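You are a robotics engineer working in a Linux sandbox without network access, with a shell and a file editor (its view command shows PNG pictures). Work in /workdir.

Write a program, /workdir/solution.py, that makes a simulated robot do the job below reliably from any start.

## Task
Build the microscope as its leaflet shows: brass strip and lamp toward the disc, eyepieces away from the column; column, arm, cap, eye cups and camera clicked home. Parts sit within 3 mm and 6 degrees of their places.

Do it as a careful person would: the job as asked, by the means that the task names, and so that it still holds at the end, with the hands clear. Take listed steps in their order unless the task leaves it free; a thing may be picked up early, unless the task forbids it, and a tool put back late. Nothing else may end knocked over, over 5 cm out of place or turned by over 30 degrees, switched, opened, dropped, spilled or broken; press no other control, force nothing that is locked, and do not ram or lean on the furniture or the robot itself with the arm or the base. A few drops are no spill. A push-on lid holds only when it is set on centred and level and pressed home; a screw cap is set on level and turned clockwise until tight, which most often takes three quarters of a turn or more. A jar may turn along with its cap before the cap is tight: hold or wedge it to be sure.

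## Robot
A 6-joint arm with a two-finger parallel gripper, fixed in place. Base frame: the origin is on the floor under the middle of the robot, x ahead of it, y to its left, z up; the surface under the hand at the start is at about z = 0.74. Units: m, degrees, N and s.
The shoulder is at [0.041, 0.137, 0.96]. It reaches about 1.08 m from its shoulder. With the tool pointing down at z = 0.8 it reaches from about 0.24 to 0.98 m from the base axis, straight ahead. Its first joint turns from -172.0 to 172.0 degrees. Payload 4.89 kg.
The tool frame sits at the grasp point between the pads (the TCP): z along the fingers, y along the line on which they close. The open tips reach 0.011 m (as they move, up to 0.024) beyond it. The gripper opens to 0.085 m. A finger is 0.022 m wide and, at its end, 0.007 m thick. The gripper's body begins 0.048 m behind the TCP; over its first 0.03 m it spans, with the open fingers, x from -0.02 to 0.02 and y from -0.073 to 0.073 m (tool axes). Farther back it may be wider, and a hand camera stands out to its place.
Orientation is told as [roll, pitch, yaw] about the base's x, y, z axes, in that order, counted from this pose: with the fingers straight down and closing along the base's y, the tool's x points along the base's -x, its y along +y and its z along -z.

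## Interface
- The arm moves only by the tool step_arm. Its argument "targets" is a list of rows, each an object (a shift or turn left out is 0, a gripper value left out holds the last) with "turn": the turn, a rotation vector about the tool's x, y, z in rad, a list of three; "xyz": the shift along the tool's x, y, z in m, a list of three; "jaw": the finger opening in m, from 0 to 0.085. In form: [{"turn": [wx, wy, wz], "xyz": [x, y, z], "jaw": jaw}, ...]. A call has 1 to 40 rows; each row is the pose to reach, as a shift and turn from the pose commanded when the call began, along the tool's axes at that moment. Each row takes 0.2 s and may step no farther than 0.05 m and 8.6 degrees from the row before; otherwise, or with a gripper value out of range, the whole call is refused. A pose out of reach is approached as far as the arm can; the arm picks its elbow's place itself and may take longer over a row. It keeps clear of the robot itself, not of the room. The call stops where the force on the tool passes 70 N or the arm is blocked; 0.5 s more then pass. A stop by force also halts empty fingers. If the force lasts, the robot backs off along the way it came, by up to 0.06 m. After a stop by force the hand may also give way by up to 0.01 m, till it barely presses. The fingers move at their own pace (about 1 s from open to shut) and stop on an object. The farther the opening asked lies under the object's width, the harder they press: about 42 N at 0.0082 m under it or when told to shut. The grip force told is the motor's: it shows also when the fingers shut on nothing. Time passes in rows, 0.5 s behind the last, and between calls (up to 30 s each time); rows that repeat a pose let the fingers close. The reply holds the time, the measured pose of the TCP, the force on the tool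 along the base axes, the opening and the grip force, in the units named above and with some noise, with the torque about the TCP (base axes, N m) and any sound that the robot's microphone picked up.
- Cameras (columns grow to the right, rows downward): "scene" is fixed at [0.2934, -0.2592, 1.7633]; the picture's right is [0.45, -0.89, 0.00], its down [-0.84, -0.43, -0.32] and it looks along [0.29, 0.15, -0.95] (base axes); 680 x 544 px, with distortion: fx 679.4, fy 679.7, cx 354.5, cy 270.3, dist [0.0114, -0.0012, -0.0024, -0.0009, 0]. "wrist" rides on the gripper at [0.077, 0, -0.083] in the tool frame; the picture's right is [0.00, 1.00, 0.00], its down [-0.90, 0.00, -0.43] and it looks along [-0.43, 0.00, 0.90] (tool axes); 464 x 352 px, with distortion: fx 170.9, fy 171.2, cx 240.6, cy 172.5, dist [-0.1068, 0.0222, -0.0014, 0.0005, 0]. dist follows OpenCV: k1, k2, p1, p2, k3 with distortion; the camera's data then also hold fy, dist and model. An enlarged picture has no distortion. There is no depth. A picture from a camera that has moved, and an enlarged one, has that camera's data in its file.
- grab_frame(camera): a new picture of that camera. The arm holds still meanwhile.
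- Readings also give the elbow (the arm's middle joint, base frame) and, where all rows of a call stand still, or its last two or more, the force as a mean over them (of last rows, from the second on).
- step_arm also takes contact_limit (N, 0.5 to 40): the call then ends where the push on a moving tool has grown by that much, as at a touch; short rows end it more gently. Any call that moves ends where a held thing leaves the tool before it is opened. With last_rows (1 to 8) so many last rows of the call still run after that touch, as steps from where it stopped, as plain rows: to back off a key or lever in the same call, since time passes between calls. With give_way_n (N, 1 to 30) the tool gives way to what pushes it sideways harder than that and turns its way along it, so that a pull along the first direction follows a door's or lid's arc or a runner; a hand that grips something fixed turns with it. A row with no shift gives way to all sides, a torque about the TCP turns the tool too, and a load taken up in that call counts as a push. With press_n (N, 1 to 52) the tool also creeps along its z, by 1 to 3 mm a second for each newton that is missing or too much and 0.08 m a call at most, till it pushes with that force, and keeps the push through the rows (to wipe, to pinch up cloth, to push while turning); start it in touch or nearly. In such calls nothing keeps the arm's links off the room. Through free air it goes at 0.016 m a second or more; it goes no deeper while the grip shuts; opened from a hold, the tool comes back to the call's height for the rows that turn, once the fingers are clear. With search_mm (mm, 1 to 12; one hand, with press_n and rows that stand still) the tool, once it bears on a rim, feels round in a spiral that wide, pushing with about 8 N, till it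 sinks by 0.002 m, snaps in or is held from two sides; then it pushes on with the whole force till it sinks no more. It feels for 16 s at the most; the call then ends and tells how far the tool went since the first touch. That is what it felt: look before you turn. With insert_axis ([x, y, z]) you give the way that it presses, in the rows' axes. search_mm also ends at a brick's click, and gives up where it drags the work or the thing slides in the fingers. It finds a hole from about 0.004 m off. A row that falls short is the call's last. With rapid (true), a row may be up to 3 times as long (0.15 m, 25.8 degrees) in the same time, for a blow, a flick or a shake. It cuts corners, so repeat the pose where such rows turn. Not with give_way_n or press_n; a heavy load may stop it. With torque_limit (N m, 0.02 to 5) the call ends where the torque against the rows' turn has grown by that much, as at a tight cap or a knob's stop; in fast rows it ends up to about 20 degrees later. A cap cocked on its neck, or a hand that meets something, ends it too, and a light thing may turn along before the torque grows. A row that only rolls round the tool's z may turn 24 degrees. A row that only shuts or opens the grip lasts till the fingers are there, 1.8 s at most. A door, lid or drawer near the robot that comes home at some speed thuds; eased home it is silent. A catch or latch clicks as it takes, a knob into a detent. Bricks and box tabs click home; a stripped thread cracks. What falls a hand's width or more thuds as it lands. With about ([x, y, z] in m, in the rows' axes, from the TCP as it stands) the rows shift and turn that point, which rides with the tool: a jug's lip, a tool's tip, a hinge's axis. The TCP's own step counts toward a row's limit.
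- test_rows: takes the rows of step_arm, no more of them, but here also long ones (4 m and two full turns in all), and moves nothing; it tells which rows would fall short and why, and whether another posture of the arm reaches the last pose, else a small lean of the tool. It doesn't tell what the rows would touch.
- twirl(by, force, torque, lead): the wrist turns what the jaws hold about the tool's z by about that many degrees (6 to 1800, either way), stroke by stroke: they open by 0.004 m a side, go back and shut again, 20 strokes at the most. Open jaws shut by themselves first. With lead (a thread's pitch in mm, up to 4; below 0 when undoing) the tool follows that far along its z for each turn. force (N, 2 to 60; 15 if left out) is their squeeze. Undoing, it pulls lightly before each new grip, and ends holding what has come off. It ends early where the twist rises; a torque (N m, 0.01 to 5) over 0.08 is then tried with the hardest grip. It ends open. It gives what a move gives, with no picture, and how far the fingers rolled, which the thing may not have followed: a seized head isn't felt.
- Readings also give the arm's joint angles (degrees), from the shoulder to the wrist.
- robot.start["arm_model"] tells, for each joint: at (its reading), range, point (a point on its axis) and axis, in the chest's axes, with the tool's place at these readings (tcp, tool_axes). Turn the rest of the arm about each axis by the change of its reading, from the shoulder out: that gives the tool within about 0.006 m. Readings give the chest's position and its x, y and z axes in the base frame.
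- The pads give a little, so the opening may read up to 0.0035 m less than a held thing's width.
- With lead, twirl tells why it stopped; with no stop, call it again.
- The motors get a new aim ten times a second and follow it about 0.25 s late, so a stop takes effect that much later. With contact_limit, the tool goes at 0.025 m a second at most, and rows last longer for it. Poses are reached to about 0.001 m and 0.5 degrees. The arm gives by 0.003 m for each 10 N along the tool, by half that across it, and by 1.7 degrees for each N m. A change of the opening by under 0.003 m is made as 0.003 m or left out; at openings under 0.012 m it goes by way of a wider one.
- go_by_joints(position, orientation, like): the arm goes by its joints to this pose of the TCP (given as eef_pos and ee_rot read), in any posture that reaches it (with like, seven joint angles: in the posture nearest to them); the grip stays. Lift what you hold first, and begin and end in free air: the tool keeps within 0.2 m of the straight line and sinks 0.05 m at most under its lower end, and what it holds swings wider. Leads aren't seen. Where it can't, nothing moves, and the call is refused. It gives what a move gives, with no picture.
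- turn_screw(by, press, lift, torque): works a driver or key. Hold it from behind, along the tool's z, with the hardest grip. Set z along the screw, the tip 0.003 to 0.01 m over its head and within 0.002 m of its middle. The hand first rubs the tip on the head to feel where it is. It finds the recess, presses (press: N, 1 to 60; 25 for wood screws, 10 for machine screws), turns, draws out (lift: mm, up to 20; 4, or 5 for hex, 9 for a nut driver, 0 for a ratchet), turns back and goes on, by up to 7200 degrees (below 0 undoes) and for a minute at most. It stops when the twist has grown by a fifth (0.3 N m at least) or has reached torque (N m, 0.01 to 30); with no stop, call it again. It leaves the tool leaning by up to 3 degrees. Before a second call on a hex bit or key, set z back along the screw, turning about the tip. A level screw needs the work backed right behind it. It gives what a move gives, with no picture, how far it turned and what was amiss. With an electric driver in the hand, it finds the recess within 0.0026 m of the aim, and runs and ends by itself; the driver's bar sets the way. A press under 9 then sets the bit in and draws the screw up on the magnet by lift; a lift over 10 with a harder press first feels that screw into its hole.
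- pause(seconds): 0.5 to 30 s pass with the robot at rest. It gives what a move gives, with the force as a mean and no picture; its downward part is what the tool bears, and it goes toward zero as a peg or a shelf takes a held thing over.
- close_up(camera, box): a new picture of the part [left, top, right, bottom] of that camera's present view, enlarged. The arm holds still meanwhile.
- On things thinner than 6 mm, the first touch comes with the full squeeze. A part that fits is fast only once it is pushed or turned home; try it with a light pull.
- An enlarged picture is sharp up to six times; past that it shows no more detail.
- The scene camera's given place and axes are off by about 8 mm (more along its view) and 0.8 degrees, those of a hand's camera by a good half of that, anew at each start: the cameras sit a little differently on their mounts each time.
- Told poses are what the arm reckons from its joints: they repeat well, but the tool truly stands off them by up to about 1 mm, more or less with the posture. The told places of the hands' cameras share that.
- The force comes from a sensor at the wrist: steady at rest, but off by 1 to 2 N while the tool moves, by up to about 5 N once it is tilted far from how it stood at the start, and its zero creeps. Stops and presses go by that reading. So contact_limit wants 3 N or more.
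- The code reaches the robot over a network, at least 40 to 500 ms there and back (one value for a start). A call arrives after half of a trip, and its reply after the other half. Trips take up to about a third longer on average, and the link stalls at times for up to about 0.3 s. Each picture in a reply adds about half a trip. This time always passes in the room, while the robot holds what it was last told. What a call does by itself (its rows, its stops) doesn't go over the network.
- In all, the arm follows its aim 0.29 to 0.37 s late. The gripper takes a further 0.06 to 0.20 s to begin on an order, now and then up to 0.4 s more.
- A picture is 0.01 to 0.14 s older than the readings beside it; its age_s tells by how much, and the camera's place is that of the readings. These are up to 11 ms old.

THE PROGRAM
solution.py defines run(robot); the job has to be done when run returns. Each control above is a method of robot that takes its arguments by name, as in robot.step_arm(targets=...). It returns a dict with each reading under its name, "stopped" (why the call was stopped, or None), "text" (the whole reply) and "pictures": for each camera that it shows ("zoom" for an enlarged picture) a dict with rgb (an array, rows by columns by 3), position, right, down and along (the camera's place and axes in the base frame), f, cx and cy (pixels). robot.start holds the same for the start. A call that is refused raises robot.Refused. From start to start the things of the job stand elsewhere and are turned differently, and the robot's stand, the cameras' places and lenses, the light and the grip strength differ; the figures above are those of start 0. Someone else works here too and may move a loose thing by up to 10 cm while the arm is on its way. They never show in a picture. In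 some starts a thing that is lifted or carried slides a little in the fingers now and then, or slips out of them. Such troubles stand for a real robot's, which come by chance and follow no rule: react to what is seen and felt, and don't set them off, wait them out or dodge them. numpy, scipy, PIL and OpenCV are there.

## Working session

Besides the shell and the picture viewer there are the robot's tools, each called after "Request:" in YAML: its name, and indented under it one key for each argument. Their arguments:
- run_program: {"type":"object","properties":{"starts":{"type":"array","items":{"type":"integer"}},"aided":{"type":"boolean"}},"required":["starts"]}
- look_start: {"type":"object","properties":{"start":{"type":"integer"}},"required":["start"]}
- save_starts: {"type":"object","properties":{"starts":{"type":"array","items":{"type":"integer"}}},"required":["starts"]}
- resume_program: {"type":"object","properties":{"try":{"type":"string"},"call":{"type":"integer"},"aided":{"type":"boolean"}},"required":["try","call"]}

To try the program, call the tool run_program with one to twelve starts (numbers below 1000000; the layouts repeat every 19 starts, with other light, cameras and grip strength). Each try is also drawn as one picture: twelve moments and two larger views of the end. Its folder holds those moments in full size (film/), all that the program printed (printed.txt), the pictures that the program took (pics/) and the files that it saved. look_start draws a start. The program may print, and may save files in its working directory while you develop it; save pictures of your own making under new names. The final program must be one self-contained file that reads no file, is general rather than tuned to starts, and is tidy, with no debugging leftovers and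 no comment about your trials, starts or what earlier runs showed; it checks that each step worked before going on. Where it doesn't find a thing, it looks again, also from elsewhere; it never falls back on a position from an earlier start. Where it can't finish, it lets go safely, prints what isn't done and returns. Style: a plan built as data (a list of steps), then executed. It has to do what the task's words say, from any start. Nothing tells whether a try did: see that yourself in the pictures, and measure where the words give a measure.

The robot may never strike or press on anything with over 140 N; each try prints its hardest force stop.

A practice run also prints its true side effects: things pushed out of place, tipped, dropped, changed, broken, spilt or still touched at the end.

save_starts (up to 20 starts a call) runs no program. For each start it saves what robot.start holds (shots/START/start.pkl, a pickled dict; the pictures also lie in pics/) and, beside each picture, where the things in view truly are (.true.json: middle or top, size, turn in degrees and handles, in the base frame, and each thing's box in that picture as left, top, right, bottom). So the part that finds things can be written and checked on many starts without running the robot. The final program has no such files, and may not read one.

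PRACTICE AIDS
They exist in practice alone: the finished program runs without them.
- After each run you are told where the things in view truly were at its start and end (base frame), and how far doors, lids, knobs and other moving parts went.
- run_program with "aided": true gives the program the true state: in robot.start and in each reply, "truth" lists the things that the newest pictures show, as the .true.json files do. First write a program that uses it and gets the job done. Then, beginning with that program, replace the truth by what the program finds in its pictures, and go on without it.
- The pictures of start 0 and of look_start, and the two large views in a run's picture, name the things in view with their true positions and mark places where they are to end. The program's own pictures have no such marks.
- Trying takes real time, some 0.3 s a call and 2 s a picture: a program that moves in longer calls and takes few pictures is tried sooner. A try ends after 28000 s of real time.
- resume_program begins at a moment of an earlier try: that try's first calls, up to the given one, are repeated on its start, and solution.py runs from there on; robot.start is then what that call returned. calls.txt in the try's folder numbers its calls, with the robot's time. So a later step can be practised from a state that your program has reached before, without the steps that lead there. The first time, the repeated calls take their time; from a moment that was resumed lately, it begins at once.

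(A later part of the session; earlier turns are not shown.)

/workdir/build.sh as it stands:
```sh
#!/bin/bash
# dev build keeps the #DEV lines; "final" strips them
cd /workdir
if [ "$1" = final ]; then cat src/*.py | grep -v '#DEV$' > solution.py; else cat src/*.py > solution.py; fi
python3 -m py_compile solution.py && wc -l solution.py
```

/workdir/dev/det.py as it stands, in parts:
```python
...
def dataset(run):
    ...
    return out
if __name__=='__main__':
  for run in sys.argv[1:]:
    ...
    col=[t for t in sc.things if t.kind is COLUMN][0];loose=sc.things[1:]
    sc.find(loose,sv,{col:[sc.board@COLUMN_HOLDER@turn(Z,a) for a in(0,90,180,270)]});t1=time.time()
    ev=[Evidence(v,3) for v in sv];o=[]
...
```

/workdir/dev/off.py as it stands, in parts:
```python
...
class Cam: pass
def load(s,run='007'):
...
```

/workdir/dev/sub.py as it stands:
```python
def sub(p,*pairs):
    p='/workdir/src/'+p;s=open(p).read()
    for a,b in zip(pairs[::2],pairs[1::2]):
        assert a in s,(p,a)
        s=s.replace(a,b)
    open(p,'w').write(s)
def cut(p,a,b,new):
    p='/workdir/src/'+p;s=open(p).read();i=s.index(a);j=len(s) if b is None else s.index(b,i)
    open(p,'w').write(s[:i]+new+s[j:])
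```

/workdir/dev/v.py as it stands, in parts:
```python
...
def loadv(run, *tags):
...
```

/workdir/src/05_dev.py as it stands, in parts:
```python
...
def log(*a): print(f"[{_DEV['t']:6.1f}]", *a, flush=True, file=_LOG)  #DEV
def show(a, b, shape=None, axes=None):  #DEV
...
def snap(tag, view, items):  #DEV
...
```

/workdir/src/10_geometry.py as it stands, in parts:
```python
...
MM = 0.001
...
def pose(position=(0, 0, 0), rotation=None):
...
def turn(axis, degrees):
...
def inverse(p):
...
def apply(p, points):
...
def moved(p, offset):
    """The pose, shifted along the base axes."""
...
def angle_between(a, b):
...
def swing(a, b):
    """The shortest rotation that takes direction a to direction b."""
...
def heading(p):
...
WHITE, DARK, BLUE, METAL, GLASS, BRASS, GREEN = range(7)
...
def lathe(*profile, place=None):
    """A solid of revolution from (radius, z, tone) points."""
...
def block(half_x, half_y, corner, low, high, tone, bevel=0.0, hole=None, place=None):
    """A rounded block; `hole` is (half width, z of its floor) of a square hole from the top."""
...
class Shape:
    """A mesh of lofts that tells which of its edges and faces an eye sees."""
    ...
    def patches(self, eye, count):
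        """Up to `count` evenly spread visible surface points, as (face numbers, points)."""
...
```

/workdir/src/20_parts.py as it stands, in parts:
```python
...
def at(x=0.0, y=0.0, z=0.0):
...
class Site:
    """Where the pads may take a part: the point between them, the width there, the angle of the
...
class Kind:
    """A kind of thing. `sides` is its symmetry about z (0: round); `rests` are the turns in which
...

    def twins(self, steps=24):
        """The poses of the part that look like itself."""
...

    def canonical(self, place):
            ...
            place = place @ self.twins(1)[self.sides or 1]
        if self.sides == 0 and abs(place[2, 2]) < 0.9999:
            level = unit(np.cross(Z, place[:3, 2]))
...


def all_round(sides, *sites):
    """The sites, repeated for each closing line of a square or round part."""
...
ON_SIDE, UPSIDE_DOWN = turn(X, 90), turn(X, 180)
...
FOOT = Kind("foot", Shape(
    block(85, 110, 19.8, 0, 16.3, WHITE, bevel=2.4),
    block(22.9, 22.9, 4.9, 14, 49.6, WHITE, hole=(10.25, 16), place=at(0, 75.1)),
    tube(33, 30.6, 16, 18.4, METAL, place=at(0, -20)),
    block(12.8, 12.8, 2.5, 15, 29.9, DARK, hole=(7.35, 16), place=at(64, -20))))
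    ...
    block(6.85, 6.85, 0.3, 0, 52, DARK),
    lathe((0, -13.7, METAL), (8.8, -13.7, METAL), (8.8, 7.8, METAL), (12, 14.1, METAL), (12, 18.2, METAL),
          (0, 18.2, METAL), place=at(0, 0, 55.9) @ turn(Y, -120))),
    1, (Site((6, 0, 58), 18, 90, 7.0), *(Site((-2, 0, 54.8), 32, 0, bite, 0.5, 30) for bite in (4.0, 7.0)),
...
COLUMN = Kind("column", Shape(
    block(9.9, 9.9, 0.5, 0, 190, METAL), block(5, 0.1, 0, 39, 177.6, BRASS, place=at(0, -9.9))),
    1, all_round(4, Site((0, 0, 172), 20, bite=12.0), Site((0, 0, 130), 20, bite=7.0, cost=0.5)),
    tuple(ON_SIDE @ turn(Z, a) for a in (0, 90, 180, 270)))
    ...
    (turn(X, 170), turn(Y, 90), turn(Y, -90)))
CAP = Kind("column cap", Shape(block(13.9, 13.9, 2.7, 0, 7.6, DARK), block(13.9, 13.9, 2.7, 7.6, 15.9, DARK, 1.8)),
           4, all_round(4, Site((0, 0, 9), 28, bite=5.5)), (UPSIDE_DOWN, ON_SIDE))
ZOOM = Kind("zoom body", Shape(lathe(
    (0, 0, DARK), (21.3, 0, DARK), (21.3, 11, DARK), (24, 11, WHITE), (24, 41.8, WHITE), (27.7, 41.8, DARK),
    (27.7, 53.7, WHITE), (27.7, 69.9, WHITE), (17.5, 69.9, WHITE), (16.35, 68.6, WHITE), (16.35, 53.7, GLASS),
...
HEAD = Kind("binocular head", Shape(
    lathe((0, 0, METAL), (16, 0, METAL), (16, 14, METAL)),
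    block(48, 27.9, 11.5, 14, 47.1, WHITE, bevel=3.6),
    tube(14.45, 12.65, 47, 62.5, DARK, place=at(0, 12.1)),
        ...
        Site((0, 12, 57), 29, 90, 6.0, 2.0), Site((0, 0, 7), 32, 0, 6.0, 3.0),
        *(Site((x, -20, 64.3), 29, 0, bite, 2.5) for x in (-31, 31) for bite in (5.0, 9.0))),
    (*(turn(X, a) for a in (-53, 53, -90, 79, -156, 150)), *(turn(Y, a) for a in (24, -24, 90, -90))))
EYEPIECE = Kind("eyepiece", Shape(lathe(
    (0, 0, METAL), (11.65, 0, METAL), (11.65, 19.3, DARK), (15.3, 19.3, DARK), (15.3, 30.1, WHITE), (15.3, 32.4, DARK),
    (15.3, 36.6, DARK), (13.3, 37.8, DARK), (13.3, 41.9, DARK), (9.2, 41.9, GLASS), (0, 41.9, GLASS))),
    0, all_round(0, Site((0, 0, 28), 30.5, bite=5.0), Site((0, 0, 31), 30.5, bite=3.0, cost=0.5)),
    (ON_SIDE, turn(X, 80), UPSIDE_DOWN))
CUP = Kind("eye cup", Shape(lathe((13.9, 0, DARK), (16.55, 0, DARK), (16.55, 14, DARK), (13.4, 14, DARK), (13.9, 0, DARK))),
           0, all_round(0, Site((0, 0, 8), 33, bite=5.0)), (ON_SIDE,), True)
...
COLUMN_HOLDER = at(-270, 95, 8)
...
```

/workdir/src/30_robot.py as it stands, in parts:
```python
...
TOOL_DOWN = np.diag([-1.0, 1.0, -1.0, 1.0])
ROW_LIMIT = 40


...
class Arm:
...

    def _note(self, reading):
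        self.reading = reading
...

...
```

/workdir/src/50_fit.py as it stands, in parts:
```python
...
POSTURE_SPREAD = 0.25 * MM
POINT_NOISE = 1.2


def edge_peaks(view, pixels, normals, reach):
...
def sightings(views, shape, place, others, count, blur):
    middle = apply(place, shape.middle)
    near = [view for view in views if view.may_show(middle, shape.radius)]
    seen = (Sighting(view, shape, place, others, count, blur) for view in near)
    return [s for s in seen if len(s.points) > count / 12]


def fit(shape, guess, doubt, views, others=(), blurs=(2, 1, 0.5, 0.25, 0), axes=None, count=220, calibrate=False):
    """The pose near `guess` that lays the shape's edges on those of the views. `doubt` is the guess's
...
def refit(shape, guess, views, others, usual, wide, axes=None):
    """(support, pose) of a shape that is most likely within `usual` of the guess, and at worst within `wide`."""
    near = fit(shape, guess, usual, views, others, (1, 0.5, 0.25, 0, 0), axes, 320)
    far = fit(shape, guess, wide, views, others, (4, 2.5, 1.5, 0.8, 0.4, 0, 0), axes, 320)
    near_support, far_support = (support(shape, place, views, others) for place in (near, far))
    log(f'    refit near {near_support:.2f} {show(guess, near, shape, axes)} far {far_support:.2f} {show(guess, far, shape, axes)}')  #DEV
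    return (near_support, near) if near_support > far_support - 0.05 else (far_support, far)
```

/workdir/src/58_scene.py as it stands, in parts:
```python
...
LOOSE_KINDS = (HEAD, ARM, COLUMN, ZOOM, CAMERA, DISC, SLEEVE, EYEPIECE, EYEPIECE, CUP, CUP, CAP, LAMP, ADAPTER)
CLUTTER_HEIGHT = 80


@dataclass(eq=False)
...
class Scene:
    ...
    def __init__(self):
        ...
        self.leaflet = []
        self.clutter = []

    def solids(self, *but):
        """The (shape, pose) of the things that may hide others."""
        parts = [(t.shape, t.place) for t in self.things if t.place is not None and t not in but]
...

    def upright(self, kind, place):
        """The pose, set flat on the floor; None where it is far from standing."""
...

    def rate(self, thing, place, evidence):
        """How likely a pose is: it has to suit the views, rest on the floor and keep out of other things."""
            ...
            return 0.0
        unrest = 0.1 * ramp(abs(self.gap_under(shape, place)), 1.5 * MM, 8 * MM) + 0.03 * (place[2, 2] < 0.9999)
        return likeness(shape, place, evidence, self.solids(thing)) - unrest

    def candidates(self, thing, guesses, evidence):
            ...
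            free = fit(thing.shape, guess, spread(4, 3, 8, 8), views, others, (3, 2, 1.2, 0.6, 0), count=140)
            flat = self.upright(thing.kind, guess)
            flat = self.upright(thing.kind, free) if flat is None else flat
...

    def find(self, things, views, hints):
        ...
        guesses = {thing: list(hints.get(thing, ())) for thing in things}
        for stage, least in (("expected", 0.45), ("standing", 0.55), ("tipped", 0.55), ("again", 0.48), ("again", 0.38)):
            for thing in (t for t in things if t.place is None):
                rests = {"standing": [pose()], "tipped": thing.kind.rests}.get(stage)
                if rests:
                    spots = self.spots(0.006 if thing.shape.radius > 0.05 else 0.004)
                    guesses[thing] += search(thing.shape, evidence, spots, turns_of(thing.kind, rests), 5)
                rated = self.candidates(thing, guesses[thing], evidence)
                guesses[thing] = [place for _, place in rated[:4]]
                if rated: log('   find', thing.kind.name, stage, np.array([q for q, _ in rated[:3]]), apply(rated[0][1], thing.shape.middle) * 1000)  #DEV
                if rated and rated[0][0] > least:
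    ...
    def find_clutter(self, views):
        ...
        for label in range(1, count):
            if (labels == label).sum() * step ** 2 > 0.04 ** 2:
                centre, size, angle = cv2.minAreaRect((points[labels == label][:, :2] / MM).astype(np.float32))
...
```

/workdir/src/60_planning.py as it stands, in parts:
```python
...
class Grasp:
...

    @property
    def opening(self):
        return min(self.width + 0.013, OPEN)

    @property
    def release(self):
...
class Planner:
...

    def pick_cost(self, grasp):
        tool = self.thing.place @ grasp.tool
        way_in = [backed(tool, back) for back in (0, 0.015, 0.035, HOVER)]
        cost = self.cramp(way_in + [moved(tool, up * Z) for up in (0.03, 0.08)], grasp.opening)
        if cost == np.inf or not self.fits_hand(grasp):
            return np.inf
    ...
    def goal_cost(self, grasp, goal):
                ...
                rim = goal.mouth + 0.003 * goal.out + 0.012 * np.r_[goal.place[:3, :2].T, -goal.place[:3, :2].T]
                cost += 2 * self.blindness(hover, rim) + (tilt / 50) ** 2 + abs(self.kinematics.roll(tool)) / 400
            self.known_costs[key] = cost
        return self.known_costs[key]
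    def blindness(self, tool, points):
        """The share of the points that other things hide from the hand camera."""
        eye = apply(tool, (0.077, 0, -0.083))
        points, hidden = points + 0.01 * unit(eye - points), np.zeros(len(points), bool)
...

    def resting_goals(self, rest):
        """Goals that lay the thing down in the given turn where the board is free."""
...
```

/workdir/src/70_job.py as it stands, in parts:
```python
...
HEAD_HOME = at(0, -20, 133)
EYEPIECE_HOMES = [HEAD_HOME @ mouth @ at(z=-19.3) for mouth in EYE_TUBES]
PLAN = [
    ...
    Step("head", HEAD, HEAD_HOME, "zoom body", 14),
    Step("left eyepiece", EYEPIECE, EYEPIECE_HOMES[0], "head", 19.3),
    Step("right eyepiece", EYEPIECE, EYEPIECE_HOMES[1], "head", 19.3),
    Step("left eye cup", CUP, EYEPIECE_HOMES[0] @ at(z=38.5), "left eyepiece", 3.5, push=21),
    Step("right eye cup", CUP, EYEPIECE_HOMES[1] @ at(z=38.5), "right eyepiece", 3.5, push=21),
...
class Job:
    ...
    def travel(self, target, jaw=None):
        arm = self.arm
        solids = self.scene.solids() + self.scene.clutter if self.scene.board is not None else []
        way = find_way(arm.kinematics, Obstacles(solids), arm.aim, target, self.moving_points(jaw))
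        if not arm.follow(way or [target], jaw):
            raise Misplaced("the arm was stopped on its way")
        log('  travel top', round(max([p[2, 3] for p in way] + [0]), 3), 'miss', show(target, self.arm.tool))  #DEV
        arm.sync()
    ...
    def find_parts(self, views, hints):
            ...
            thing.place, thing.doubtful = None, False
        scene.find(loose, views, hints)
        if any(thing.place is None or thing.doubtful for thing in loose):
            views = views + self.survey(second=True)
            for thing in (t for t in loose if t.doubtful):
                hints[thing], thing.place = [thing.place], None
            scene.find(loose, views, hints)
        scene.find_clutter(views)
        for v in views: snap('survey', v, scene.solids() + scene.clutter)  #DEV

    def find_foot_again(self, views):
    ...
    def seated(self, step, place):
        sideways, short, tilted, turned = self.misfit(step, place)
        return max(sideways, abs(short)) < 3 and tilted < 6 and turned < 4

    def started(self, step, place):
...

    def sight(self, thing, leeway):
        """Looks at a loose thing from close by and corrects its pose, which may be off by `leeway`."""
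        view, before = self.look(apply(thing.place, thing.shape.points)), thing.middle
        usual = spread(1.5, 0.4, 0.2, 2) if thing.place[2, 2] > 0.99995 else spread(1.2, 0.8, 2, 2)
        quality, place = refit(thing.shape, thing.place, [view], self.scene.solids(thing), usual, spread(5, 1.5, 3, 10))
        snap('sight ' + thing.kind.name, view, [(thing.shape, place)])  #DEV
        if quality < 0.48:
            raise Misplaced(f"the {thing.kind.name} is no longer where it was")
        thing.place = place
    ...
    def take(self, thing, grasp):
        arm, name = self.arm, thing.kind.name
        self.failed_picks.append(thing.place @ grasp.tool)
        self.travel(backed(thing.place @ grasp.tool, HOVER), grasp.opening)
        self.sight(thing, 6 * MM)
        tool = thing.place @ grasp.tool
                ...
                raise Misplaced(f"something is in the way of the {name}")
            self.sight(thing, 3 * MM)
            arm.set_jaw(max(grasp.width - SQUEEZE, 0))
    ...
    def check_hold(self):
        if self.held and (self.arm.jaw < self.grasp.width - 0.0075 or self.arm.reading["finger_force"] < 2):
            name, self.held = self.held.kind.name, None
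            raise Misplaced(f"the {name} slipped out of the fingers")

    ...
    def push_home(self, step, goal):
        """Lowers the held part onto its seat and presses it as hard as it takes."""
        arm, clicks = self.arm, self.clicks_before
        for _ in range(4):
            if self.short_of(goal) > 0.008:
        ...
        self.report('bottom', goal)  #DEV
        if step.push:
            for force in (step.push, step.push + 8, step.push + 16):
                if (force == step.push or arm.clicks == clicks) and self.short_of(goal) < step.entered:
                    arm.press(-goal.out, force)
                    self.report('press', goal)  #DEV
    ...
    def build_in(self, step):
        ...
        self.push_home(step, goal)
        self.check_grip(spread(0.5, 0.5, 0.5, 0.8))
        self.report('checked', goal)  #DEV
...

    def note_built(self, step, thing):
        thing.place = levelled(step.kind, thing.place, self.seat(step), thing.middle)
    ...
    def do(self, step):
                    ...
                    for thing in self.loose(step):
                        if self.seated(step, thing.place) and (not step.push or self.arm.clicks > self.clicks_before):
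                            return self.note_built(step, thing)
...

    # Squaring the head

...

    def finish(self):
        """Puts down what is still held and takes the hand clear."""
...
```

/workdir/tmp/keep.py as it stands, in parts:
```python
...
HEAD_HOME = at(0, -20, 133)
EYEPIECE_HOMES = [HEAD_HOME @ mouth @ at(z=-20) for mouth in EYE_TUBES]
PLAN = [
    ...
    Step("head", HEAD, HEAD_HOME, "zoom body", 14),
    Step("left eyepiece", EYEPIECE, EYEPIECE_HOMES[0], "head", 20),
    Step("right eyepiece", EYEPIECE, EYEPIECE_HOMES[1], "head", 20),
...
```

```bash
cd /workdir && cat > dev/plan.py <<'EOF'
"""offline planning helpers"""
exec(open('/workdir/dev/v.py').read())
exec(open('/workdir/src/70_job.py').read())
def scene_of(run,upto=None):
    s=int(run.split('start')[1]);sv=loadv(run,'survey');it=[v for v in sv if int(v.tag[1:4])<14][-1].items;sc=Scene();d=dict(it)
    sc.board=d['BOARD'];sc.leaflet=[(LEAFLET,d['LEAFLET'])] if 'LEAFLET' in d else []
    for n,T in it:
        for t in sc.things:
            if n and t.place is None and t.kind is globals()[n]: t.place=T;break
    sv=sv[:4]
    for v in sv: v.source=sv[0].source
    sc.find_clutter(sv)
    job=Job.__new__(Job);job.scene=sc;job.built={'foot':sc.foot};job.held=None;job.failed_picks=[]
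    job.arm=Cam();job.arm.kinematics=Kinematics(pickle.load(open(f'/workdir/shots/{s%19}/start.pkl','rb')))
    for st in PLAN:
        if st.name==upto: break
        if isinstance(st,Step) and upto: t=job.loose(st)[0];t.place=job.seat(st);job.note_built(st,t)
    return job
EOF
cat > tmp/f9.py <<'EOF'
exec(open('/workdir/dev/plan.py').read())
for r in ('015_start14','015_start6','015_start5','015_start1'):
  for upto in ('head in line','head still in line'):
    job=scene_of(r,upto);h=job.built['head'];p=job.planner(h,False);t0=time.time()
    c=p.best([Goal(h.place,Z,0.0)])
    print(r,upto,c.cost,c.grasp and (c.grasp.tool[:3,3]*1000,c.grasp.tool[:3,2],c.grasp.width),'%.0fs'%(time.time()-t0))
EOF
python3 tmp/f9.py; grep -A12 "STEP head in" runs/015_start6/log.txt | grep -E "shut|swivel" | cut -c1-150
```

```text
015_start14 head in line inf None 1s
015_start14 head still in line inf None 0s
015_start6 head in line inf None 1s
015_start6 head still in line inf None 0s
015_start5 head in line inf None 1s
015_start5 head still in line inf None 0s
015_start1 head in line inf None 1s
015_start1 head still in line inf None 0s
[ 582.6]   swivel [0.67 0.59 0.62 0.32 0.45 0.21 0.26] in foot frame [ 0.19 -0.19 1.01][-0.01 -0.03 3.31]
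[ 597.4]   shut width 27.5 of 29.0 force 28.9 [-0.4 -0.1  1.6] miss [-0.46 -0.4  0.08][-0.09 0.13 0.12]
[ 607.4]   swivel [0.68 0.63 0.6  0.39 0.39 0.31 0.32] in foot frame [ 0.17 -0.37 1. ][0.17 0.04 0.1 ]
```

```bash
cd /workdir && cat > tmp/e1.py <<'EOF'
exec(open('/workdir/dev/sub.py').read())
cut('20_parts.py','EYEPIECE = Kind(','CUP = Kind(','''EYEPIECE = Kind("eyepiece", Shape(lathe(
    (0, 0, METAL), (11.45, 0, METAL), (11.45, 19.9, DARK), (15.07, 19.9, DARK), (15.07, 30.5, WHITE),
    (15.07, 32.75, DARK), (15.07, 36.85, DARK), (13.06, 37.95, DARK), (13.06, 42, DARK), (9, 42, GLASS), (0, 42, GLASS))),
    0, all_round(0, Site((0, 0, 28), 30, bite=5.0), Site((0, 0, 31), 30, bite=3.0, cost=0.5)),
    (ON_SIDE, turn(X, 80), UPSIDE_DOWN))
''')
sub('20_parts.py','''        *(Site((x, -20, 64.3), 29, 0, bite, 2.5) for x in (-31, 31) for bite in (5.0, 9.0))),''',
'''        *(Site((x, -20, 64.3), 29, 0, bite, 2.5) for x in (-31, 31) for bite in (5.0, 9.0)),
        *(Site((x, 0, z), 56, 90, 8.0, 2.5) for x in (-36, 36) for z in (25, 32))),''',
'(8.8, -13.7, METAL), (8.8, 7.8, METAL)','(8.5, -13.9, METAL), (8.5, 7, METAL)','(0, -13.7, METAL)','(0, -13.9, METAL)','at(0, 0, 55.9)','at(0, 0, 55.8)')
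sub('50_fit.py','''POINT_NOISE = 1.2
''','''POINT_NOISE = 1.2
UNSEEN = 0.5
''',
'''    """(support, pose) of a shape that is most likely within `usual` of the guess, and at worst within `wide`."""
''','''    """(support in the last view, pose) of a shape that is most likely within `usual` of the guess, and at
    worst within `wide`. Where the shape is hidden, the guess stands, with a support that proves nothing."""
    if not sightings(views[-1:], shape, guess, others, 200, 0):
        log('    refit: hidden')  #DEV
        return UNSEEN, guess
''','support(shape, place, views, others) for place in (near, far)','support(shape, place, views[-1:], others) for place in (near, far)',
'near_support > far_support - 0.05','near_support > 0.87 * far_support')
sub('58_scene.py','''        self.clutter = []

    def solids''','''        self.clutter = []
        self.mirages = []

    def solids''',
'''        unrest = 0.1 * ramp(abs(self.gap_under(shape, place)), 1.5 * MM, 8 * MM) + 0.03 * (place[2, 2] < 0.9999)
        return likeness(shape, place, evidence, self.solids(thing)) - unrest
''','''        middle = apply(place, shape.middle)
        doubts = (0.1 * ramp(abs(self.gap_under(shape, place)), 1.5 * MM, 8 * MM), 0.04 * (place[2, 2] < 0.9999),
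                  0.1 * ramp(BOARD.clearance(apply(inverse(self.board), [middle]))[0], 0.06, 0.15),
                  0.12 * any(box.clearance(apply(inverse(where), [middle]))[0] < 0 for box, where in self.clutter),
                  0.15 * any(kind is thing.kind and np.linalg.norm(middle - at) < 0.012 for kind, at in self.mirages))
        return likeness(shape, place, evidence, self.solids(thing)) - sum(doubts)
''',
'(("expected", 0.45), ("standing", 0.55), ("tipped", 0.55), ("again", 0.48), ("again", 0.38))','SEARCH_STAGES',
'''CLUTTER_HEIGHT = 80
''','''CLUTTER_HEIGHT = 80
SEARCH_STAGES = (("expected", 0.44), ("standing", 0.6), ("tipped", 0.53), ("again", 0.45), ("again", 0.36))
''','> 0.04 ** 2','> 0.06 ** 2')
sub('60_planning.py',
'''    def pick_cost(self, grasp):
        tool = self.thing.place @ grasp.tool
        way_in = [backed(tool, back) for back in (0, 0.015, 0.035, HOVER)]
        cost = self.cramp(way_in + [moved(tool, up * Z) for up in (0.03, 0.08)], grasp.opening)
''','''    def pick_cost(self, grasp, lifts=(0.03, 0.08)):
        tool = self.thing.place @ grasp.tool
        way_in = [backed(tool, back) for back in (0, 0.015, 0.035, HOVER)]
        cost = self.cramp(way_in + [moved(tool, up * Z) for up in lifts], grasp.opening)
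''',
'''                cost += 2 * self.blindness(hover, rim) + (tilt / 50) ** 2 + abs(self.kinematics.roll(tool)) / 400
''','''                grazing = ramp(angle_between(apply(hover, EYE) - goal.mouth, goal.out), 55, 85)
                cost += 2 * self.blindness(hover, rim) + grazing + (tilt / 50) ** 2 + abs(self.kinematics.roll(tool)) / 400
''','apply(tool, (0.077, 0, -0.083))','apply(tool, EYE)',
'''    def resting_goals(''','''    def hold_in_place(self):
        """The cheapest grasp on a thing that is not to be lifted; None if there is none."""
        rated = [(grasp.cost + self.pick_cost(grasp, ()), grasp) for grasp in self.grasps()]
        cost, grasp = min(rated, key=lambda pair: pair[0])
        return grasp if cost < np.inf else None

    def resting_goals(''')
sub('30_robot.py','''ROW_LIMIT = 40
''','''EYE = (0.077, 0, -0.083)
ROW_LIMIT = 40
''','''    def _note(self, reading):''','''    @property
    def lost_hold(self):
        return "left the tool" in str(self.reading["stopped"]) or self.reading["finger_force"] < 2

    def _note(self, reading):''')
sub('70_job.py','at(z=-19.3)','at(z=-20)','"head", 19.3)','"head", 20)','at(z=38.5)','at(z=38)','eyepiece", 3.5,','eyepiece", 4,',
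'''        if not arm.follow(way or [target], jaw):
''','''        if not arm.follow(way or [target], jaw):
            self.check_hold()
''',
'''        scene.find(loose, views, hints)
        if any''','''        scene.find_clutter(views)
        scene.find(loose, views, hints)
        if any''',
'''                hints[thing], thing.place = [thing.place], None
''','''                hints[thing], thing.place = [], None
''',
'''    def sight(self, thing, leeway):
        """Looks at a loose thing from close by and corrects its pose, which may be off by `leeway`."""
        view, before = self.look(apply(thing.place, thing.shape.points)), thing.middle
''','''    def sight(self, thing, views, leeway):
        """Adds a view of a thing from close by and corrects its pose, which may be off by `leeway`."""
        before = thing.middle
        views.append(self.look(apply(thing.place, thing.shape.points)))
''',
'''refit(thing.shape, thing.place, [view], self.scene.solids(thing), usual, spread(5, 1.5, 3, 10))
        snap('sight ' + thing.kind.name, view, [(thing.shape, place)])  #DEV
        if quality < 0.48:
''','''refit(thing.shape, thing.place, views, self.scene.solids(thing), usual, spread(5, 1.5, 3, 10))
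        snap('sight ' + thing.kind.name, views[-1], [(thing.shape, place)])  #DEV
        if quality < 0.48:
            self.scene.mirages.append((thing.kind, before))
''','arm, name = self.arm, thing.kind.name\n','arm, name, views = self.arm, thing.kind.name, []\n',
'self.sight(thing, 6 * MM)','self.sight(thing, views, 6 * MM)','self.sight(thing, 3 * MM)','self.sight(thing, views, 3 * MM)',
'''        if self.held and (self.arm.jaw < self.grasp.width - 0.0075 or self.arm.reading["finger_force"] < 2):
            name, self.held = self.held.kind.name, None
''','''        if self.held and (self.arm.jaw < self.grasp.width - 0.0075 or self.arm.lost_hold):
            name, self.held = self.held.kind.name, None
            self.arm.slide(backed(self.arm.aim, 0.03), 0.012)
''')
cut('70_job.py','        self.check_grip(spread(0.5, 0.5, 0.5, 0.8))','    def note_built(','''        try:
            if not self.went_home(step, goal):
                raise Mishap(f"the {step.kind.name} did not go home")
        except Mishap:
            if self.held:
                self.withdraw(goal)
            raise
        self.confirm(step, self.let_go())

    @property
    def clicked(self):
        return self.arm.clicks > self.clicks_before

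    def went_home(self, step, goal):
        if step.push:
            self.report('checked', goal)  #DEV
            return self.clicked
        self.check_grip(spread(0.5, 0.5, 0.5, 0.8))
        self.report('checked', goal)  #DEV
        return self.short_of(goal) < 0.0025

    def confirm(self, step, thing):
        """Looks whether a part that has been let go sits in its place, and notes it as built in."""
        left_at = thing.place
        for yaw in (None, 0, 70):
            if yaw is not None:
                self.review(self.built.get("head", self.built[step.onto]), yaw)
            seat, others = self.seat(step), self.scene.solids(thing)
            views = [self.look(apply(seat, thing.shape.points), 2.5)]
            guess = levelled(step.kind, self.nearest_goal(step, left_at).place, seat, apply(seat, thing.shape.middle))
            rated = [refit(thing.shape, guess, views, others, usual, wide, seat) for usual, wide in (
                (spread(0.7, 0.4, 0.2, 1.0), spread(3, 1, 0.3, 4)), (spread(1.5, 3, 0.5, 1.0), spread(3, 5, 4, 5)))]
            quality, thing.place = rated[rated[0][0] < 0.87 * rated[1][0]]
            snap('done ' + step.name, views[0], [(thing.shape, thing.place)])  #DEV
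            log('  misfit', np.array([quality, *self.misfit(step, thing.place)]), 'in foot frame', show(self.scene.foot.place @ step.home, thing.place, axes=self.scene.foot.place))  #DEV
            if quality > UNSEEN and self.seated(step, thing.place):
                return self.note_built(step, thing)
        if quality <= UNSEEN:
            thing.place = None
            raise Misplaced(f"the {step.kind.name} is not to be seen in its place")
        raise Mishap(f"the {step.kind.name} does not sit right")

''')
sub('70_job.py','''        return max(sideways, abs(short)) < 3 and tilted < 6 and turned < 4
''','''        if step.push:
            return self.clicked and max(sideways, abs(short)) < 6
        return max(sideways, abs(short)) < 3 and tilted < 6 and turned < 4
''','if self.seated(step, thing.place) and (not step.push or self.arm.clicks > self.clicks_before):','if self.seated(step, thing.place):',
'''        arm, clicks = self.arm, self.clicks_before
        for _ in range(4):''','''        arm = self.arm
        for _ in range(4):''','(force == step.push or arm.clicks == clicks)','(force == step.push or not self.clicked)')
cut('70_job.py','    # Squaring the head','    def finish(','''    # Checking and squaring what is built

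    def review(self, thing, yaw=0):
        """Looks at the foot and a built-in part from above and corrects their poses."""
        scene, foot = self.scene, self.scene.foot
        self.travel(self.viewpoint(thing.middle, yaw, 0, 0.27), OPEN)
        views = [self.look(np.concatenate([apply(t.place, t.shape.points) for t in (thing, foot)]), 3.0)]
        quality, place = refit(FOOT.shape, foot.place, views, scene.solids(foot), spread(1, 0.1, 0.02, 0.5),
                               spread(6, 0.1, 0.02, 5))
        if quality < 0.45:
            raise Misplaced("the foot is not where it was")
        scene.carry_along(foot, place)
        last, rated = thing.place, []
        for angle in (0, -10, 10, -20, 20, -35, 35) if thing.kind is HEAD else ():
            scene.carry_along(thing, last @ turn(Z, angle))
            others = scene.solids(thing)
            place = fit(thing.shape, thing.place, spread(3, 0.5, 0.2, 6), views, others, (3, 2, 1, 0.5, 0, 0), count=320)
            rated.append((support(thing.shape, place, views, others), place))
        quality, place = max(rated, key=lambda pair: pair[0], default=(quality, last))
        scene.carry_along(thing, place if quality > 0.4 else last)
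        log('  swivel', np.array([q for q, _ in rated]), 'in foot frame', show(foot.place @ thing.home, thing.place, axes=foot.place))  #DEV
        snap('swivel', views[0], [(thing.shape, thing.place), (foot.shape, foot.place)])  #DEV
        if quality <= 0.4:
            raise Misplaced(f"the {thing.kind.name} is not where it was")

    def swivel(self, thing, angle):
        """Turns a built-in part in its seat; tells whether there was a grasp for that."""
        arm, grasp = self.arm, self.planner(thing, with_clutter=False).hold_in_place()
        if grasp is None:
            return False
        log('  plan swivel', grasp.tool[:3, 3] * 1000, grasp.tool[:3, 2], grasp.width)  #DEV
        self.take(thing, grasp)
        place = arm.tool @ inverse(self.grasp.tool)
        turned = place @ turn(Z, angle) @ inverse(place) @ arm.aim
        arm.follow(straight(arm.aim, turned, degrees=1.5) + [turned] * 2)
        self.let_go()
        thing.place = place
        self.scene.carry_along(thing, place @ turn(Z, angle))
        return True

    def square(self, squaring):
        """Tells whether the part is in line with the foot in the end."""
        thing, self.failed_picks, angle = self.built[squaring.part], [], np.inf
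        for leeway in (1.3, 2.0, 3.0, 4.0, np.inf):
            try:
                self.review(thing)
                angle = heading(inverse(self.scene.foot.place @ thing.home) @ thing.place)
                if abs(angle) < leeway or not self.swivel(thing, -angle):
                    break
            except Mishap as mishap:
                print(f"{squaring.name}: {mishap}")
                log('MISHAP', mishap)  #DEV
                self.find_foot_again(self.survey())
        return abs(angle) < 5

''')
EOF
python3 tmp/e1.py; ./build.sh; sed -i 's/c=p.best(\[Goal(h.place,Z,0.0)\])/g=p.hold_in_place()/; s/c.cost,c.grasp and (c.grasp.tool\[:3,3\]\*1000,c.grasp.tool\[:3,2\],c.grasp.width)/g and (g.cost+p.pick_cost(g,()),g.tool[:3,3]*1000,g.tool[:3,2],g.width)/' tmp/f9.py; sed -i "s/job.failed_picks=\[\]/job.failed_picks=[];job.clicks_before=0/" dev/plan.py; python3 tmp/f9.py
```

```text
2074 solution.py
015_start14 head in line (np.float64(4.625364630573791), array([-31.  , -15.27,  81.95]), array([-0.  , -0.26, -0.97]), 0.029) 1s
015_start14 head still in line (np.float64(5.1146823523253895), array([44.13,  0.  , 33.13]), array([-0.71,  0.  , -0.71]), 0.056) 1s
015_start6 head in line (np.float64(4.458917946746724), array([ 31.  , -15.27,  81.95]), array([-0.  , -0.26, -0.97]), 0.029) 1s
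015_start6 head still in line (np.float64(5.132357669856693), array([44.13,  0.  , 33.13]), array([-0.71,  0.  , -0.71]), 0.056) 1s
015_start5 head in line (np.float64(4.117128831999262), array([ 31.  , -15.27,  81.95]), array([-0.  , -0.26, -0.97]), 0.029) 1s
015_start5 head still in line (np.float64(5.0016716242081145), array([44.13,  0.  , 33.13]), array([-0.71,  0.  , -0.71]), 0.056) 1s
015_start1 head in line (np.float64(4.471082661794214), array([ 31.  , -15.27,  81.95]), array([ 0.  , -0.26, -0.97]), 0.029) 1s
015_start1 head still in line (np.float64(5.116773061544032), array([44.13,  0.  , 33.13]), array([-0.71,  0.  , -0.71]), 0.056) 1s
```

```bash
cd /workdir && cat > tmp/e1.py <<'EOF'
exec(open('/workdir/dev/sub.py').read())
sub('60_planning.py','''[(grasp.cost + self.pick_cost(grasp, ()), grasp) for grasp in self.grasps()]''',
'''[(g.cost + self.pick_cost(g, ()) + self.cramp([self.thing.place @ g.tool], g.width), g)
                 for g in self.grasps()]''')
cut('70_job.py','    def review(','    def swivel(','''    def review(self, yaw=0):
        """Looks at the whole microscope from above and corrects the poses of its foot and its head."""
        scene, foot, head = self.scene, self.scene.foot, self.built.get("head")
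        self.travel(self.viewpoint(apply(foot.place, (0, -0.02, 0.17)), yaw, 0, 0.27), OPEN)
        views = [self.look(np.concatenate([apply(t.place, t.shape.points) for t in self.built.values()]), 3.0)]
        quality, place = refit(FOOT.shape, foot.place, views, scene.solids(foot), spread(1, 0.1, 0.02, 0.5),
                               spread(6, 0.1, 0.02, 5))
        if quality < 0.45:
            raise Misplaced("the foot is not where it was")
        scene.carry_along(foot, place)
        if head:
            last, rated = head.place, []
            for angle in (0, -10, 10, -20, 20, -35, 35):
                scene.carry_along(head, last @ turn(Z, angle))
                others = scene.solids(head)
                place = fit(HEAD.shape, head.place, spread(3, 0.5, 0.2, 6), views, others, (3, 2, 1, 0.5, 0, 0), count=320)
                rated.append((support(HEAD.shape, place, views, others), place))
            quality, place = max(rated, key=lambda pair: pair[0])
            scene.carry_along(head, place if quality > 0.4 else last)
            log('  swivel', np.array([q for q, _ in rated]), 'in foot frame', show(foot.place @ head.home, head.place, axes=foot.place))  #DEV
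            snap('swivel', views[0], [(head.shape, head.place), (foot.shape, foot.place)])  #DEV
            if quality <= 0.4:
                raise Misplaced("the head is not where it was")

''')
sub('70_job.py','self.review(thing)','self.review()','self.review(self.built.get("head", self.built[step.onto]), yaw)','self.review(yaw)',
'''        if quality <= UNSEEN:
            thing.place = None''','''        if step.push:
            thing.place = guess
            return self.note_built(step, thing)
        if quality <= UNSEEN:
            thing.place = None''',
'''        """Looks whether a part that has been let go sits in its place, and notes it as built in."""
''','''        """Looks whether a part that has been let go sits in its place, and notes it as built in.
        For a part that has clicked home but cannot be made out, the click is proof enough."""
''')
EOF
python3 tmp/e1.py; ./build.sh; python3 tmp/f9.py | cut -c1-160; sed -i "s/    sc.find(loose,sv,/    sc.find_clutter(sv);sc.find(loose,sv,/" dev/det.py;  (python3 dev/det.py 015_start1 015_start13 015_start5 015_start6 > tmp/o1 2>&1 & python3 dev/det.py 015_start7 015_start9 015_start12 015_start14 > tmp/o2 2>&1; wait; cat tmp/o1 tmp/o2); grep -h "column expected" tmp/det_015*.log
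```

```text
2080 solution.py
015_start14 head in line (np.float64(5.216278126070312), array([45.06, -0.  , 32.08]), array([-0.79,  0.  , -0.62]), 0.056) 1s
015_start14 head still in line (np.float64(5.216278126070312), array([45.06, -0.  , 32.08]), array([-0.79,  0.  , -0.62]), 0.056) 1s
015_start6 head in line (np.float64(5.245479831190268), array([45.06,  0.  , 32.08]), array([-0.79,  0.  , -0.62]), 0.056) 1s
015_start6 head still in line (np.float64(5.245479831190268), array([45.06,  0.  , 32.08]), array([-0.79,  0.  , -0.62]), 0.056) 1s
015_start5 head in line (np.float64(5.099569026335412), array([45.06,  0.  , 32.08]), array([-0.79,  0.  , -0.62]), 0.056) 1s
015_start5 head still in line (np.float64(5.099569026335412), array([45.06,  0.  , 32.08]), array([-0.79,  0.  , -0.62]), 0.056) 1s
015_start1 head in line (np.float64(5.217490915267014), array([45.06,  0.  , 32.08]), array([-0.79,  0.  , -0.62]), 0.056) 1s
015_start1 head still in line (np.float64(5.217490915267014), array([45.06,  0.  , 32.08]), array([-0.79,  0.  , -0.62]), 0.056) 1s
015_start1 37s leaflet head 73/67 arm 80/70 colu 68/58 body 82/70 came 70/62 disc 76/73 slee 78/74 eyep 68/63 eyep 68/61 cup 76/72 cup 71/67 cap 78/69 lamp 76/68 adap 68/58 
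   ERR ['sleeve 2.4mm tilt 17.4/18 dyaw -180', 'lamp 0.6mm tilt 76.2/75 dyaw 9']
015_start13 34s leaflet head 75/70 arm 83/72 colu 72/61 body 87/76 came 81/72 disc 87/83 slee 82/70 eyep 73/65 eyep 72/64 cup 78/74 cup 77/72 cap 82/75 lamp 81/74 adap 75/64 
   ERR []
015_start5 20s leaflet head 77/69 arm 83/72 colu 73/62 body 87/76 came 83/73 disc 86/82 slee 81/71 eyep 75/66 eyep 72/64 cup 77/74 cup 74/70 cap 77/69 lamp 74/63 adap 71/57 
   ERR []
015_start6 32s leaflet head 80/75 arm 86/75 colu 77/65 body 82/80 came 82/73 disc 89/85 slee 85/81 eyep 80/72 eyep 67/59 cup 83/78 cup 80/73 cap 81/72 lamp 76/67 adap 86/74 
   ERR []
015_start7 18s leaflet head 79/75 arm 81/69 colu 75/63 body 88/72 came 84/73 disc 89/85 slee 82/68 eyep 78/69 eyep 74/66 cup 78/75 cup 77/74 cap 85/79 lamp 82/73 adap 77/67 
   ERR ['column cap 0.9mm tilt 3.9/0 dyaw 1']
015_start9 40s leaflet head 74/70 arm 79/70 colu 67/56 body 80/72 came 76/69 disc 85/81 slee 76/70 eyep 73/64 eyep 70/63 cup 78/75 cup 71/68 cap 75/68 lamp 75/68 adap 73/58 
   ERR ['binocular head 2.2mm tilt 0.4/0 dyaw 0', 'column 2.3mm tilt 0.4/0 dyaw -1', 'stage disc 2.8mm tilt 1.6/0 dyaw -125', 'sleeve 3.1mm tilt 0.7/0 dyaw -89', 'column cap 1.4mm tilt 173.0/0 dyaw -179', 'lamp 3.3mm tilt 95.7/95 dyaw 1']
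015_start12 21s leaflet head 74/67 arm 81/71 colu 68/57 body 83/70 came 79/72 disc 82/79 slee 72/52? eyep 72/65 eyep 69/60 cup 80/77 cup 72/67 cap 79/71 lamp 77/67 adap 74/63 
   ERR ['camera 1.1mm tilt 2.9/0 dyaw 180', 'column cap 1.4mm tilt 5.3/0 dyaw 90', 'lamp 1.0mm tilt 0.0/0 dyaw -3']
015_start14 42s leaflet head 77/68 arm 85/74 colu 72/61 body 79/76 came 80/70 disc 84/81 slee 85/82 eyep 74/65 eyep 74/65 cup 81/77 cup 75/72 cap 83/74 lamp 82/75 adap 77/61 
   ERR []
   find column expected [0.57 0.45 0.45] [730.43 139.61 842.84]
   find column expected [0.56 0.47 0.41] [730.4  290.08 842.42]
   find column expected [0.6  0.54 0.5 ] [691.81  85.46 842.87]
   find column expected [0.6  0.54 0.44] [630.75 239.99 842.9 ]
   find column expected [0.61 0.52 0.5 ] [731.09 240.27 842.95]
   find column expected [0.64 0.56 0.47] [631.51 139.5  842.11]
   find column expected [0.62 0.53 0.48] [578.22 242.14 842.99]
   find column expected [0.55 0.47 0.38] [628.73 189.71 842.51]
```

```bash
cd /workdir && cat > tmp/d1.py <<'EOF'
exec(open('/workdir/dev/det.py').read().split("if __name__")[0])
for run in sorted(glob.glob('/workdir/runs/015*')):
    s,sc,sv=dataset(run.split('/')[-1])
    col=[t for t in sc.things if t.kind is COLUMN][0]
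    p=fit(COLUMN.shape,sc.board@COLUMN_HOLDER,spread(4,.3,.3,4),sv,sc.solids(col),(3,2,1.2,.6,0),count=140)
    A={BRASS:[],METAL:[]}
    for v in sv:
        C=np.array(colours(v));br=tone_maps(v)[BRASS]
        f,P=COLUMN.shape.patches(apply(inverse(p),v.eye),200);P=apply(p,P);m=~v.hidden(P,sc.solids(col));u=np.round(v.pixels(P[m])).astype(int)
        for t,(x,y) in zip(COLUMN.shape.tones[f[m]],u): A[t].append([*C[:,y,x],br[y,x]])
    print(s,*[f"{len(a)} {np.percentile(a,20,axis=0)}{np.percentile(a,80,axis=0)} |" for a in A.values()])
EOF
python3 tmp/d1.py
```

```text
1 67 [-0.9   0.16 -0.5   1.  ][-0.53  0.21 -0.34  1.  ] | 334 [-0.79  0.06 -0.29  0.  ][0.05 0.23 0.09 1.  ] |
12 63 [-0.81  0.16 -0.39  1.  ][-0.46  0.22 -0.25  1.  ] | 334 [-0.68  0.05 -0.19  0.  ][0.05 0.23 0.11 0.93] |
13 64 [-0.81  0.17 -0.42  1.  ][-0.53  0.21 -0.28  1.  ] | 359 [-0.71  0.06 -0.21  0.  ][0.02 0.23 0.1  1.  ] |
14 64 [-0.85  0.17 -0.43  1.  ][-0.53  0.2  -0.31  1.  ] | 355 [-0.71  0.05 -0.22  0.  ][-0.    0.21  0.1   1.  ] |
5 65 [-0.83  0.15 -0.43  1.  ][-0.5   0.22 -0.29  1.  ] | 331 [-0.74  0.07 -0.26  0.  ][0.07 0.23 0.09 1.  ] |
6 62 [-0.84  0.16 -0.39  1.  ][-0.54  0.2  -0.29  1.  ] | 341 [-0.74  0.06 -0.22  0.  ][0.02 0.23 0.11 1.  ] |
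7 64 [-0.83  0.16 -0.42  1.  ][-0.49  0.21 -0.31  1.  ] | 335 [-0.73  0.06 -0.26  0.  ][0.04 0.24 0.1  1.  ] |
9 64 [-0.85  0.15 -0.41  1.  ][-0.49  0.22 -0.26  1.  ] | 369 [-0.67  0.05 -0.18  0.  ][0.01 0.22 0.1  0.86] |
```

```bash
cd /workdir && cat > tmp/e1.py <<'EOF'
exec(open('/workdir/dev/sub.py').read())
sub('20_parts.py','''CAP = Kind("column cap", Shape(block(13.9, 13.9, 2.7, 0, 7.6, DARK), block(13.9, 13.9, 2.7, 7.6, 15.9, DARK, 1.8)),
           4,''','''CAP = Kind("column cap", Shape(
    block(13.9, 13.9, 2.7, -7.6, 0, DARK, hole=(10.3, -7.6), place=UPSIDE_DOWN),
    block(13.9, 13.9, 2.7, 7.6, 15.9, DARK, bevel=1.8)),
    4,''')
cut('58_scene.py','    def upright(','    def rate(','''    def flattened(self, kind, place):
        """The pose, set flat on the floor, upright or upside down; None where it is far from either."""
        if abs(place[2, 2]) < 0.975:
            return None
        middle = apply(place, kind.shape.middle)
        turned = swing(place[:3, 2], np.sign(place[2, 2]) * Z) @ place[:3, :3]
        return pose((*middle[:2], self.floor(middle) + kind.shape.middle[2]), turned) @ pose(-kind.shape.middle)

''')
sub('58_scene.py','self.upright(','self.flattened(','0.04 * (place[2, 2] < 0.9999)','0.05 * (thing.kind.canonical(place)[2, 2] < 0.9999)',
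'''                rests = {"standing": [pose()], "tipped": thing.kind.rests}.get(stage)
                if rests:
                    spots = self.spots(0.006 if thing.shape.radius > 0.05 else 0.004)
                    guesses[thing] += search(thing.shape, evidence, spots, turns_of(thing.kind, rests), 5)
''','''                rests = {"standing": [pose()], "tipped": thing.kind.rests}.get(stage)
                if rests:
                    spots = self.spots(0.006 if thing.shape.radius > 0.05 else 0.004)
                    guesses[thing] += search(thing.shape, evidence, spots, turns_of(thing.kind, rests), 5)
''',
'''                guesses[thing] = [place for _, place in rated[:4]]
''','''                if rated and not thing.kind.reversible:
                    flips = [rated[0][1] @ thing.kind.flip(axis) for axis in (X, Y)]
                    rated = sorted(rated + self.candidates(thing, flips, evidence), key=lambda pair: -pair[0])
                guesses[thing] = [place for _, place in rated[:4]]
''')
cut('20_parts.py','    def twins(','        if self.sides == 0 and','''    def flip(self, axis=X):
        """The pose of the part turned over about its middle."""
        return pose(self.shape.middle) @ turn(axis, 180) @ pose(-self.shape.middle)

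    def twins(self):
        """The poses of the part that look like itself."""
        count = self.sides or 24
        spins = [turn(Z, 360 * k / count) for k in range(count)]
        return spins + [spin @ self.flip() for spin in spins if self.reversible]

    def canonical(self, place):
        """Of the poses that look alike, the one that points up; for a tilted round part, with its x level."""
        if self.reversible and place[2, 2] < 0:
            place = place @ self.flip()
''')
EOF
python3 tmp/e1.py; ./build.sh;  (python3 dev/det.py 015_start1 015_start13  > tmp/o1 2>&1 & python3 dev/det.py 015_start9 015_start12 > tmp/o2 2>&1; wait; cat tmp/o1 tmp/o2); grep -h "standing\|tipped" tmp/det_015_start9.log | cut -c9-60
```

```text
2085 solution.py
015_start1 37s leaflet head 73/67 arm 80/70 colu 68/58 body 82/70 came 70/62 disc 76/73 slee 78/74 eyep 68/63 eyep 68/61 cup 76/72 cup 71/67 cap 78/70 lamp 76/68 adap 68/58 
   ERR ['sleeve 2.4mm tilt 17.4/18 dyaw -180', 'lamp 0.6mm tilt 76.2/75 dyaw 9']
015_start13 33s leaflet head 75/70 arm 83/72 colu 72/61 body 87/76 came 81/72 disc 87/83 slee 82/70 eyep 73/65 eyep 72/64 cup 78/74 cup 77/72 cap 82/75 lamp 81/74 adap 75/64 
   ERR []
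015_start9 40s leaflet head 74/70 arm 79/70 colu 67/56 body 80/72 came 76/69 disc 85/81 slee 76/70 eyep 73/64 eyep 70/63 cup 78/75 cup 71/68 cap 69/62 lamp 75/68 adap 73/58 
   ERR ['binocular head 2.2mm tilt 0.4/0 dyaw 0', 'column 2.3mm tilt 0.4/0 dyaw -1', 'stage disc 2.8mm tilt 1.6/0 dyaw -125', 'sleeve 3.1mm tilt 0.7/0 dyaw -89', 'column cap 2.4mm tilt 5.8/0 dyaw -90', 'lamp 3.3mm tilt 95.7/95 dyaw 1']
015_start12 21s leaflet head 74/67 arm 81/71 colu 68/57 body 83/70 came 74/67 disc 82/79 slee 72/52? eyep 72/65 eyep 69/60 cup 80/77 cup 72/67 cap 75/68 lamp 77/67 adap 74/63 
   ERR ['lamp 1.0mm tilt 0.0/0 dyaw -3']
binocular head standing [0.7  0.18 0.18] [ 489.85 -2
focus arm standing [0.7  0.46 0.19] [541.5   90.12 7
zoom body standing [0.66 0.24 0.21] [ 392.22 -198.72
camera standing [0.69 0.68 0.14] [ 490.69 -402.14  7
stage disc standing [0.76 0.28 0.26] [426.38 259.24 
sleeve standing [0.7  0.69 0.29] [522.8  182.6  772.
eyepiece standing [0.64 0.63 0.33] [ 562.63 -301.23 
eyepiece standing [0.63 0.37 0.37] [ 616.72 -434.87 
eye cup standing [0.75 0.68 0.26] [ 557.84 -365.25  
eye cup standing [0.68 0.26 0.24] [ 549.85 -419.34  
column cap standing [0.57 0.56 0.45] [426.65 134.67 
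lamp standing [0.31 0.29 0.22] [ 476.05 -508.54  775
camera adapter standing [0.58 0.49 0.48] [ 474.57 -3
column cap tipped [0.57 0.56 0.47] [426.67 134.57 75
lamp tipped [0.63 0.4  0.35] [708.33 237.92 753.86]
camera adapter tipped [0.58 0.49 0.49] [ 474.58 -324
```

```bash
cd /workdir && ./build.sh && wc -l solution.py src/*.py && python3 -c "import ast;ast.parse(open('solution.py').read())" && ls runs | tail -12
```

```text
2085 solution.py
  2085 solution.py
    18 src/05_dev.py
   250 src/10_geometry.py
   140 src/20_parts.py
   206 src/30_robot.py
   109 src/40_views.py
   123 src/50_fit.py
   140 src/55_search.py
   239 src/58_scene.py
   224 src/60_planning.py
   636 src/70_job.py
  4170 total
012_start12
013_start0
014_start0
014_start12
015_start1
015_start12
015_start13
015_start14
015_start5
015_start6
015_start7
015_start9
```

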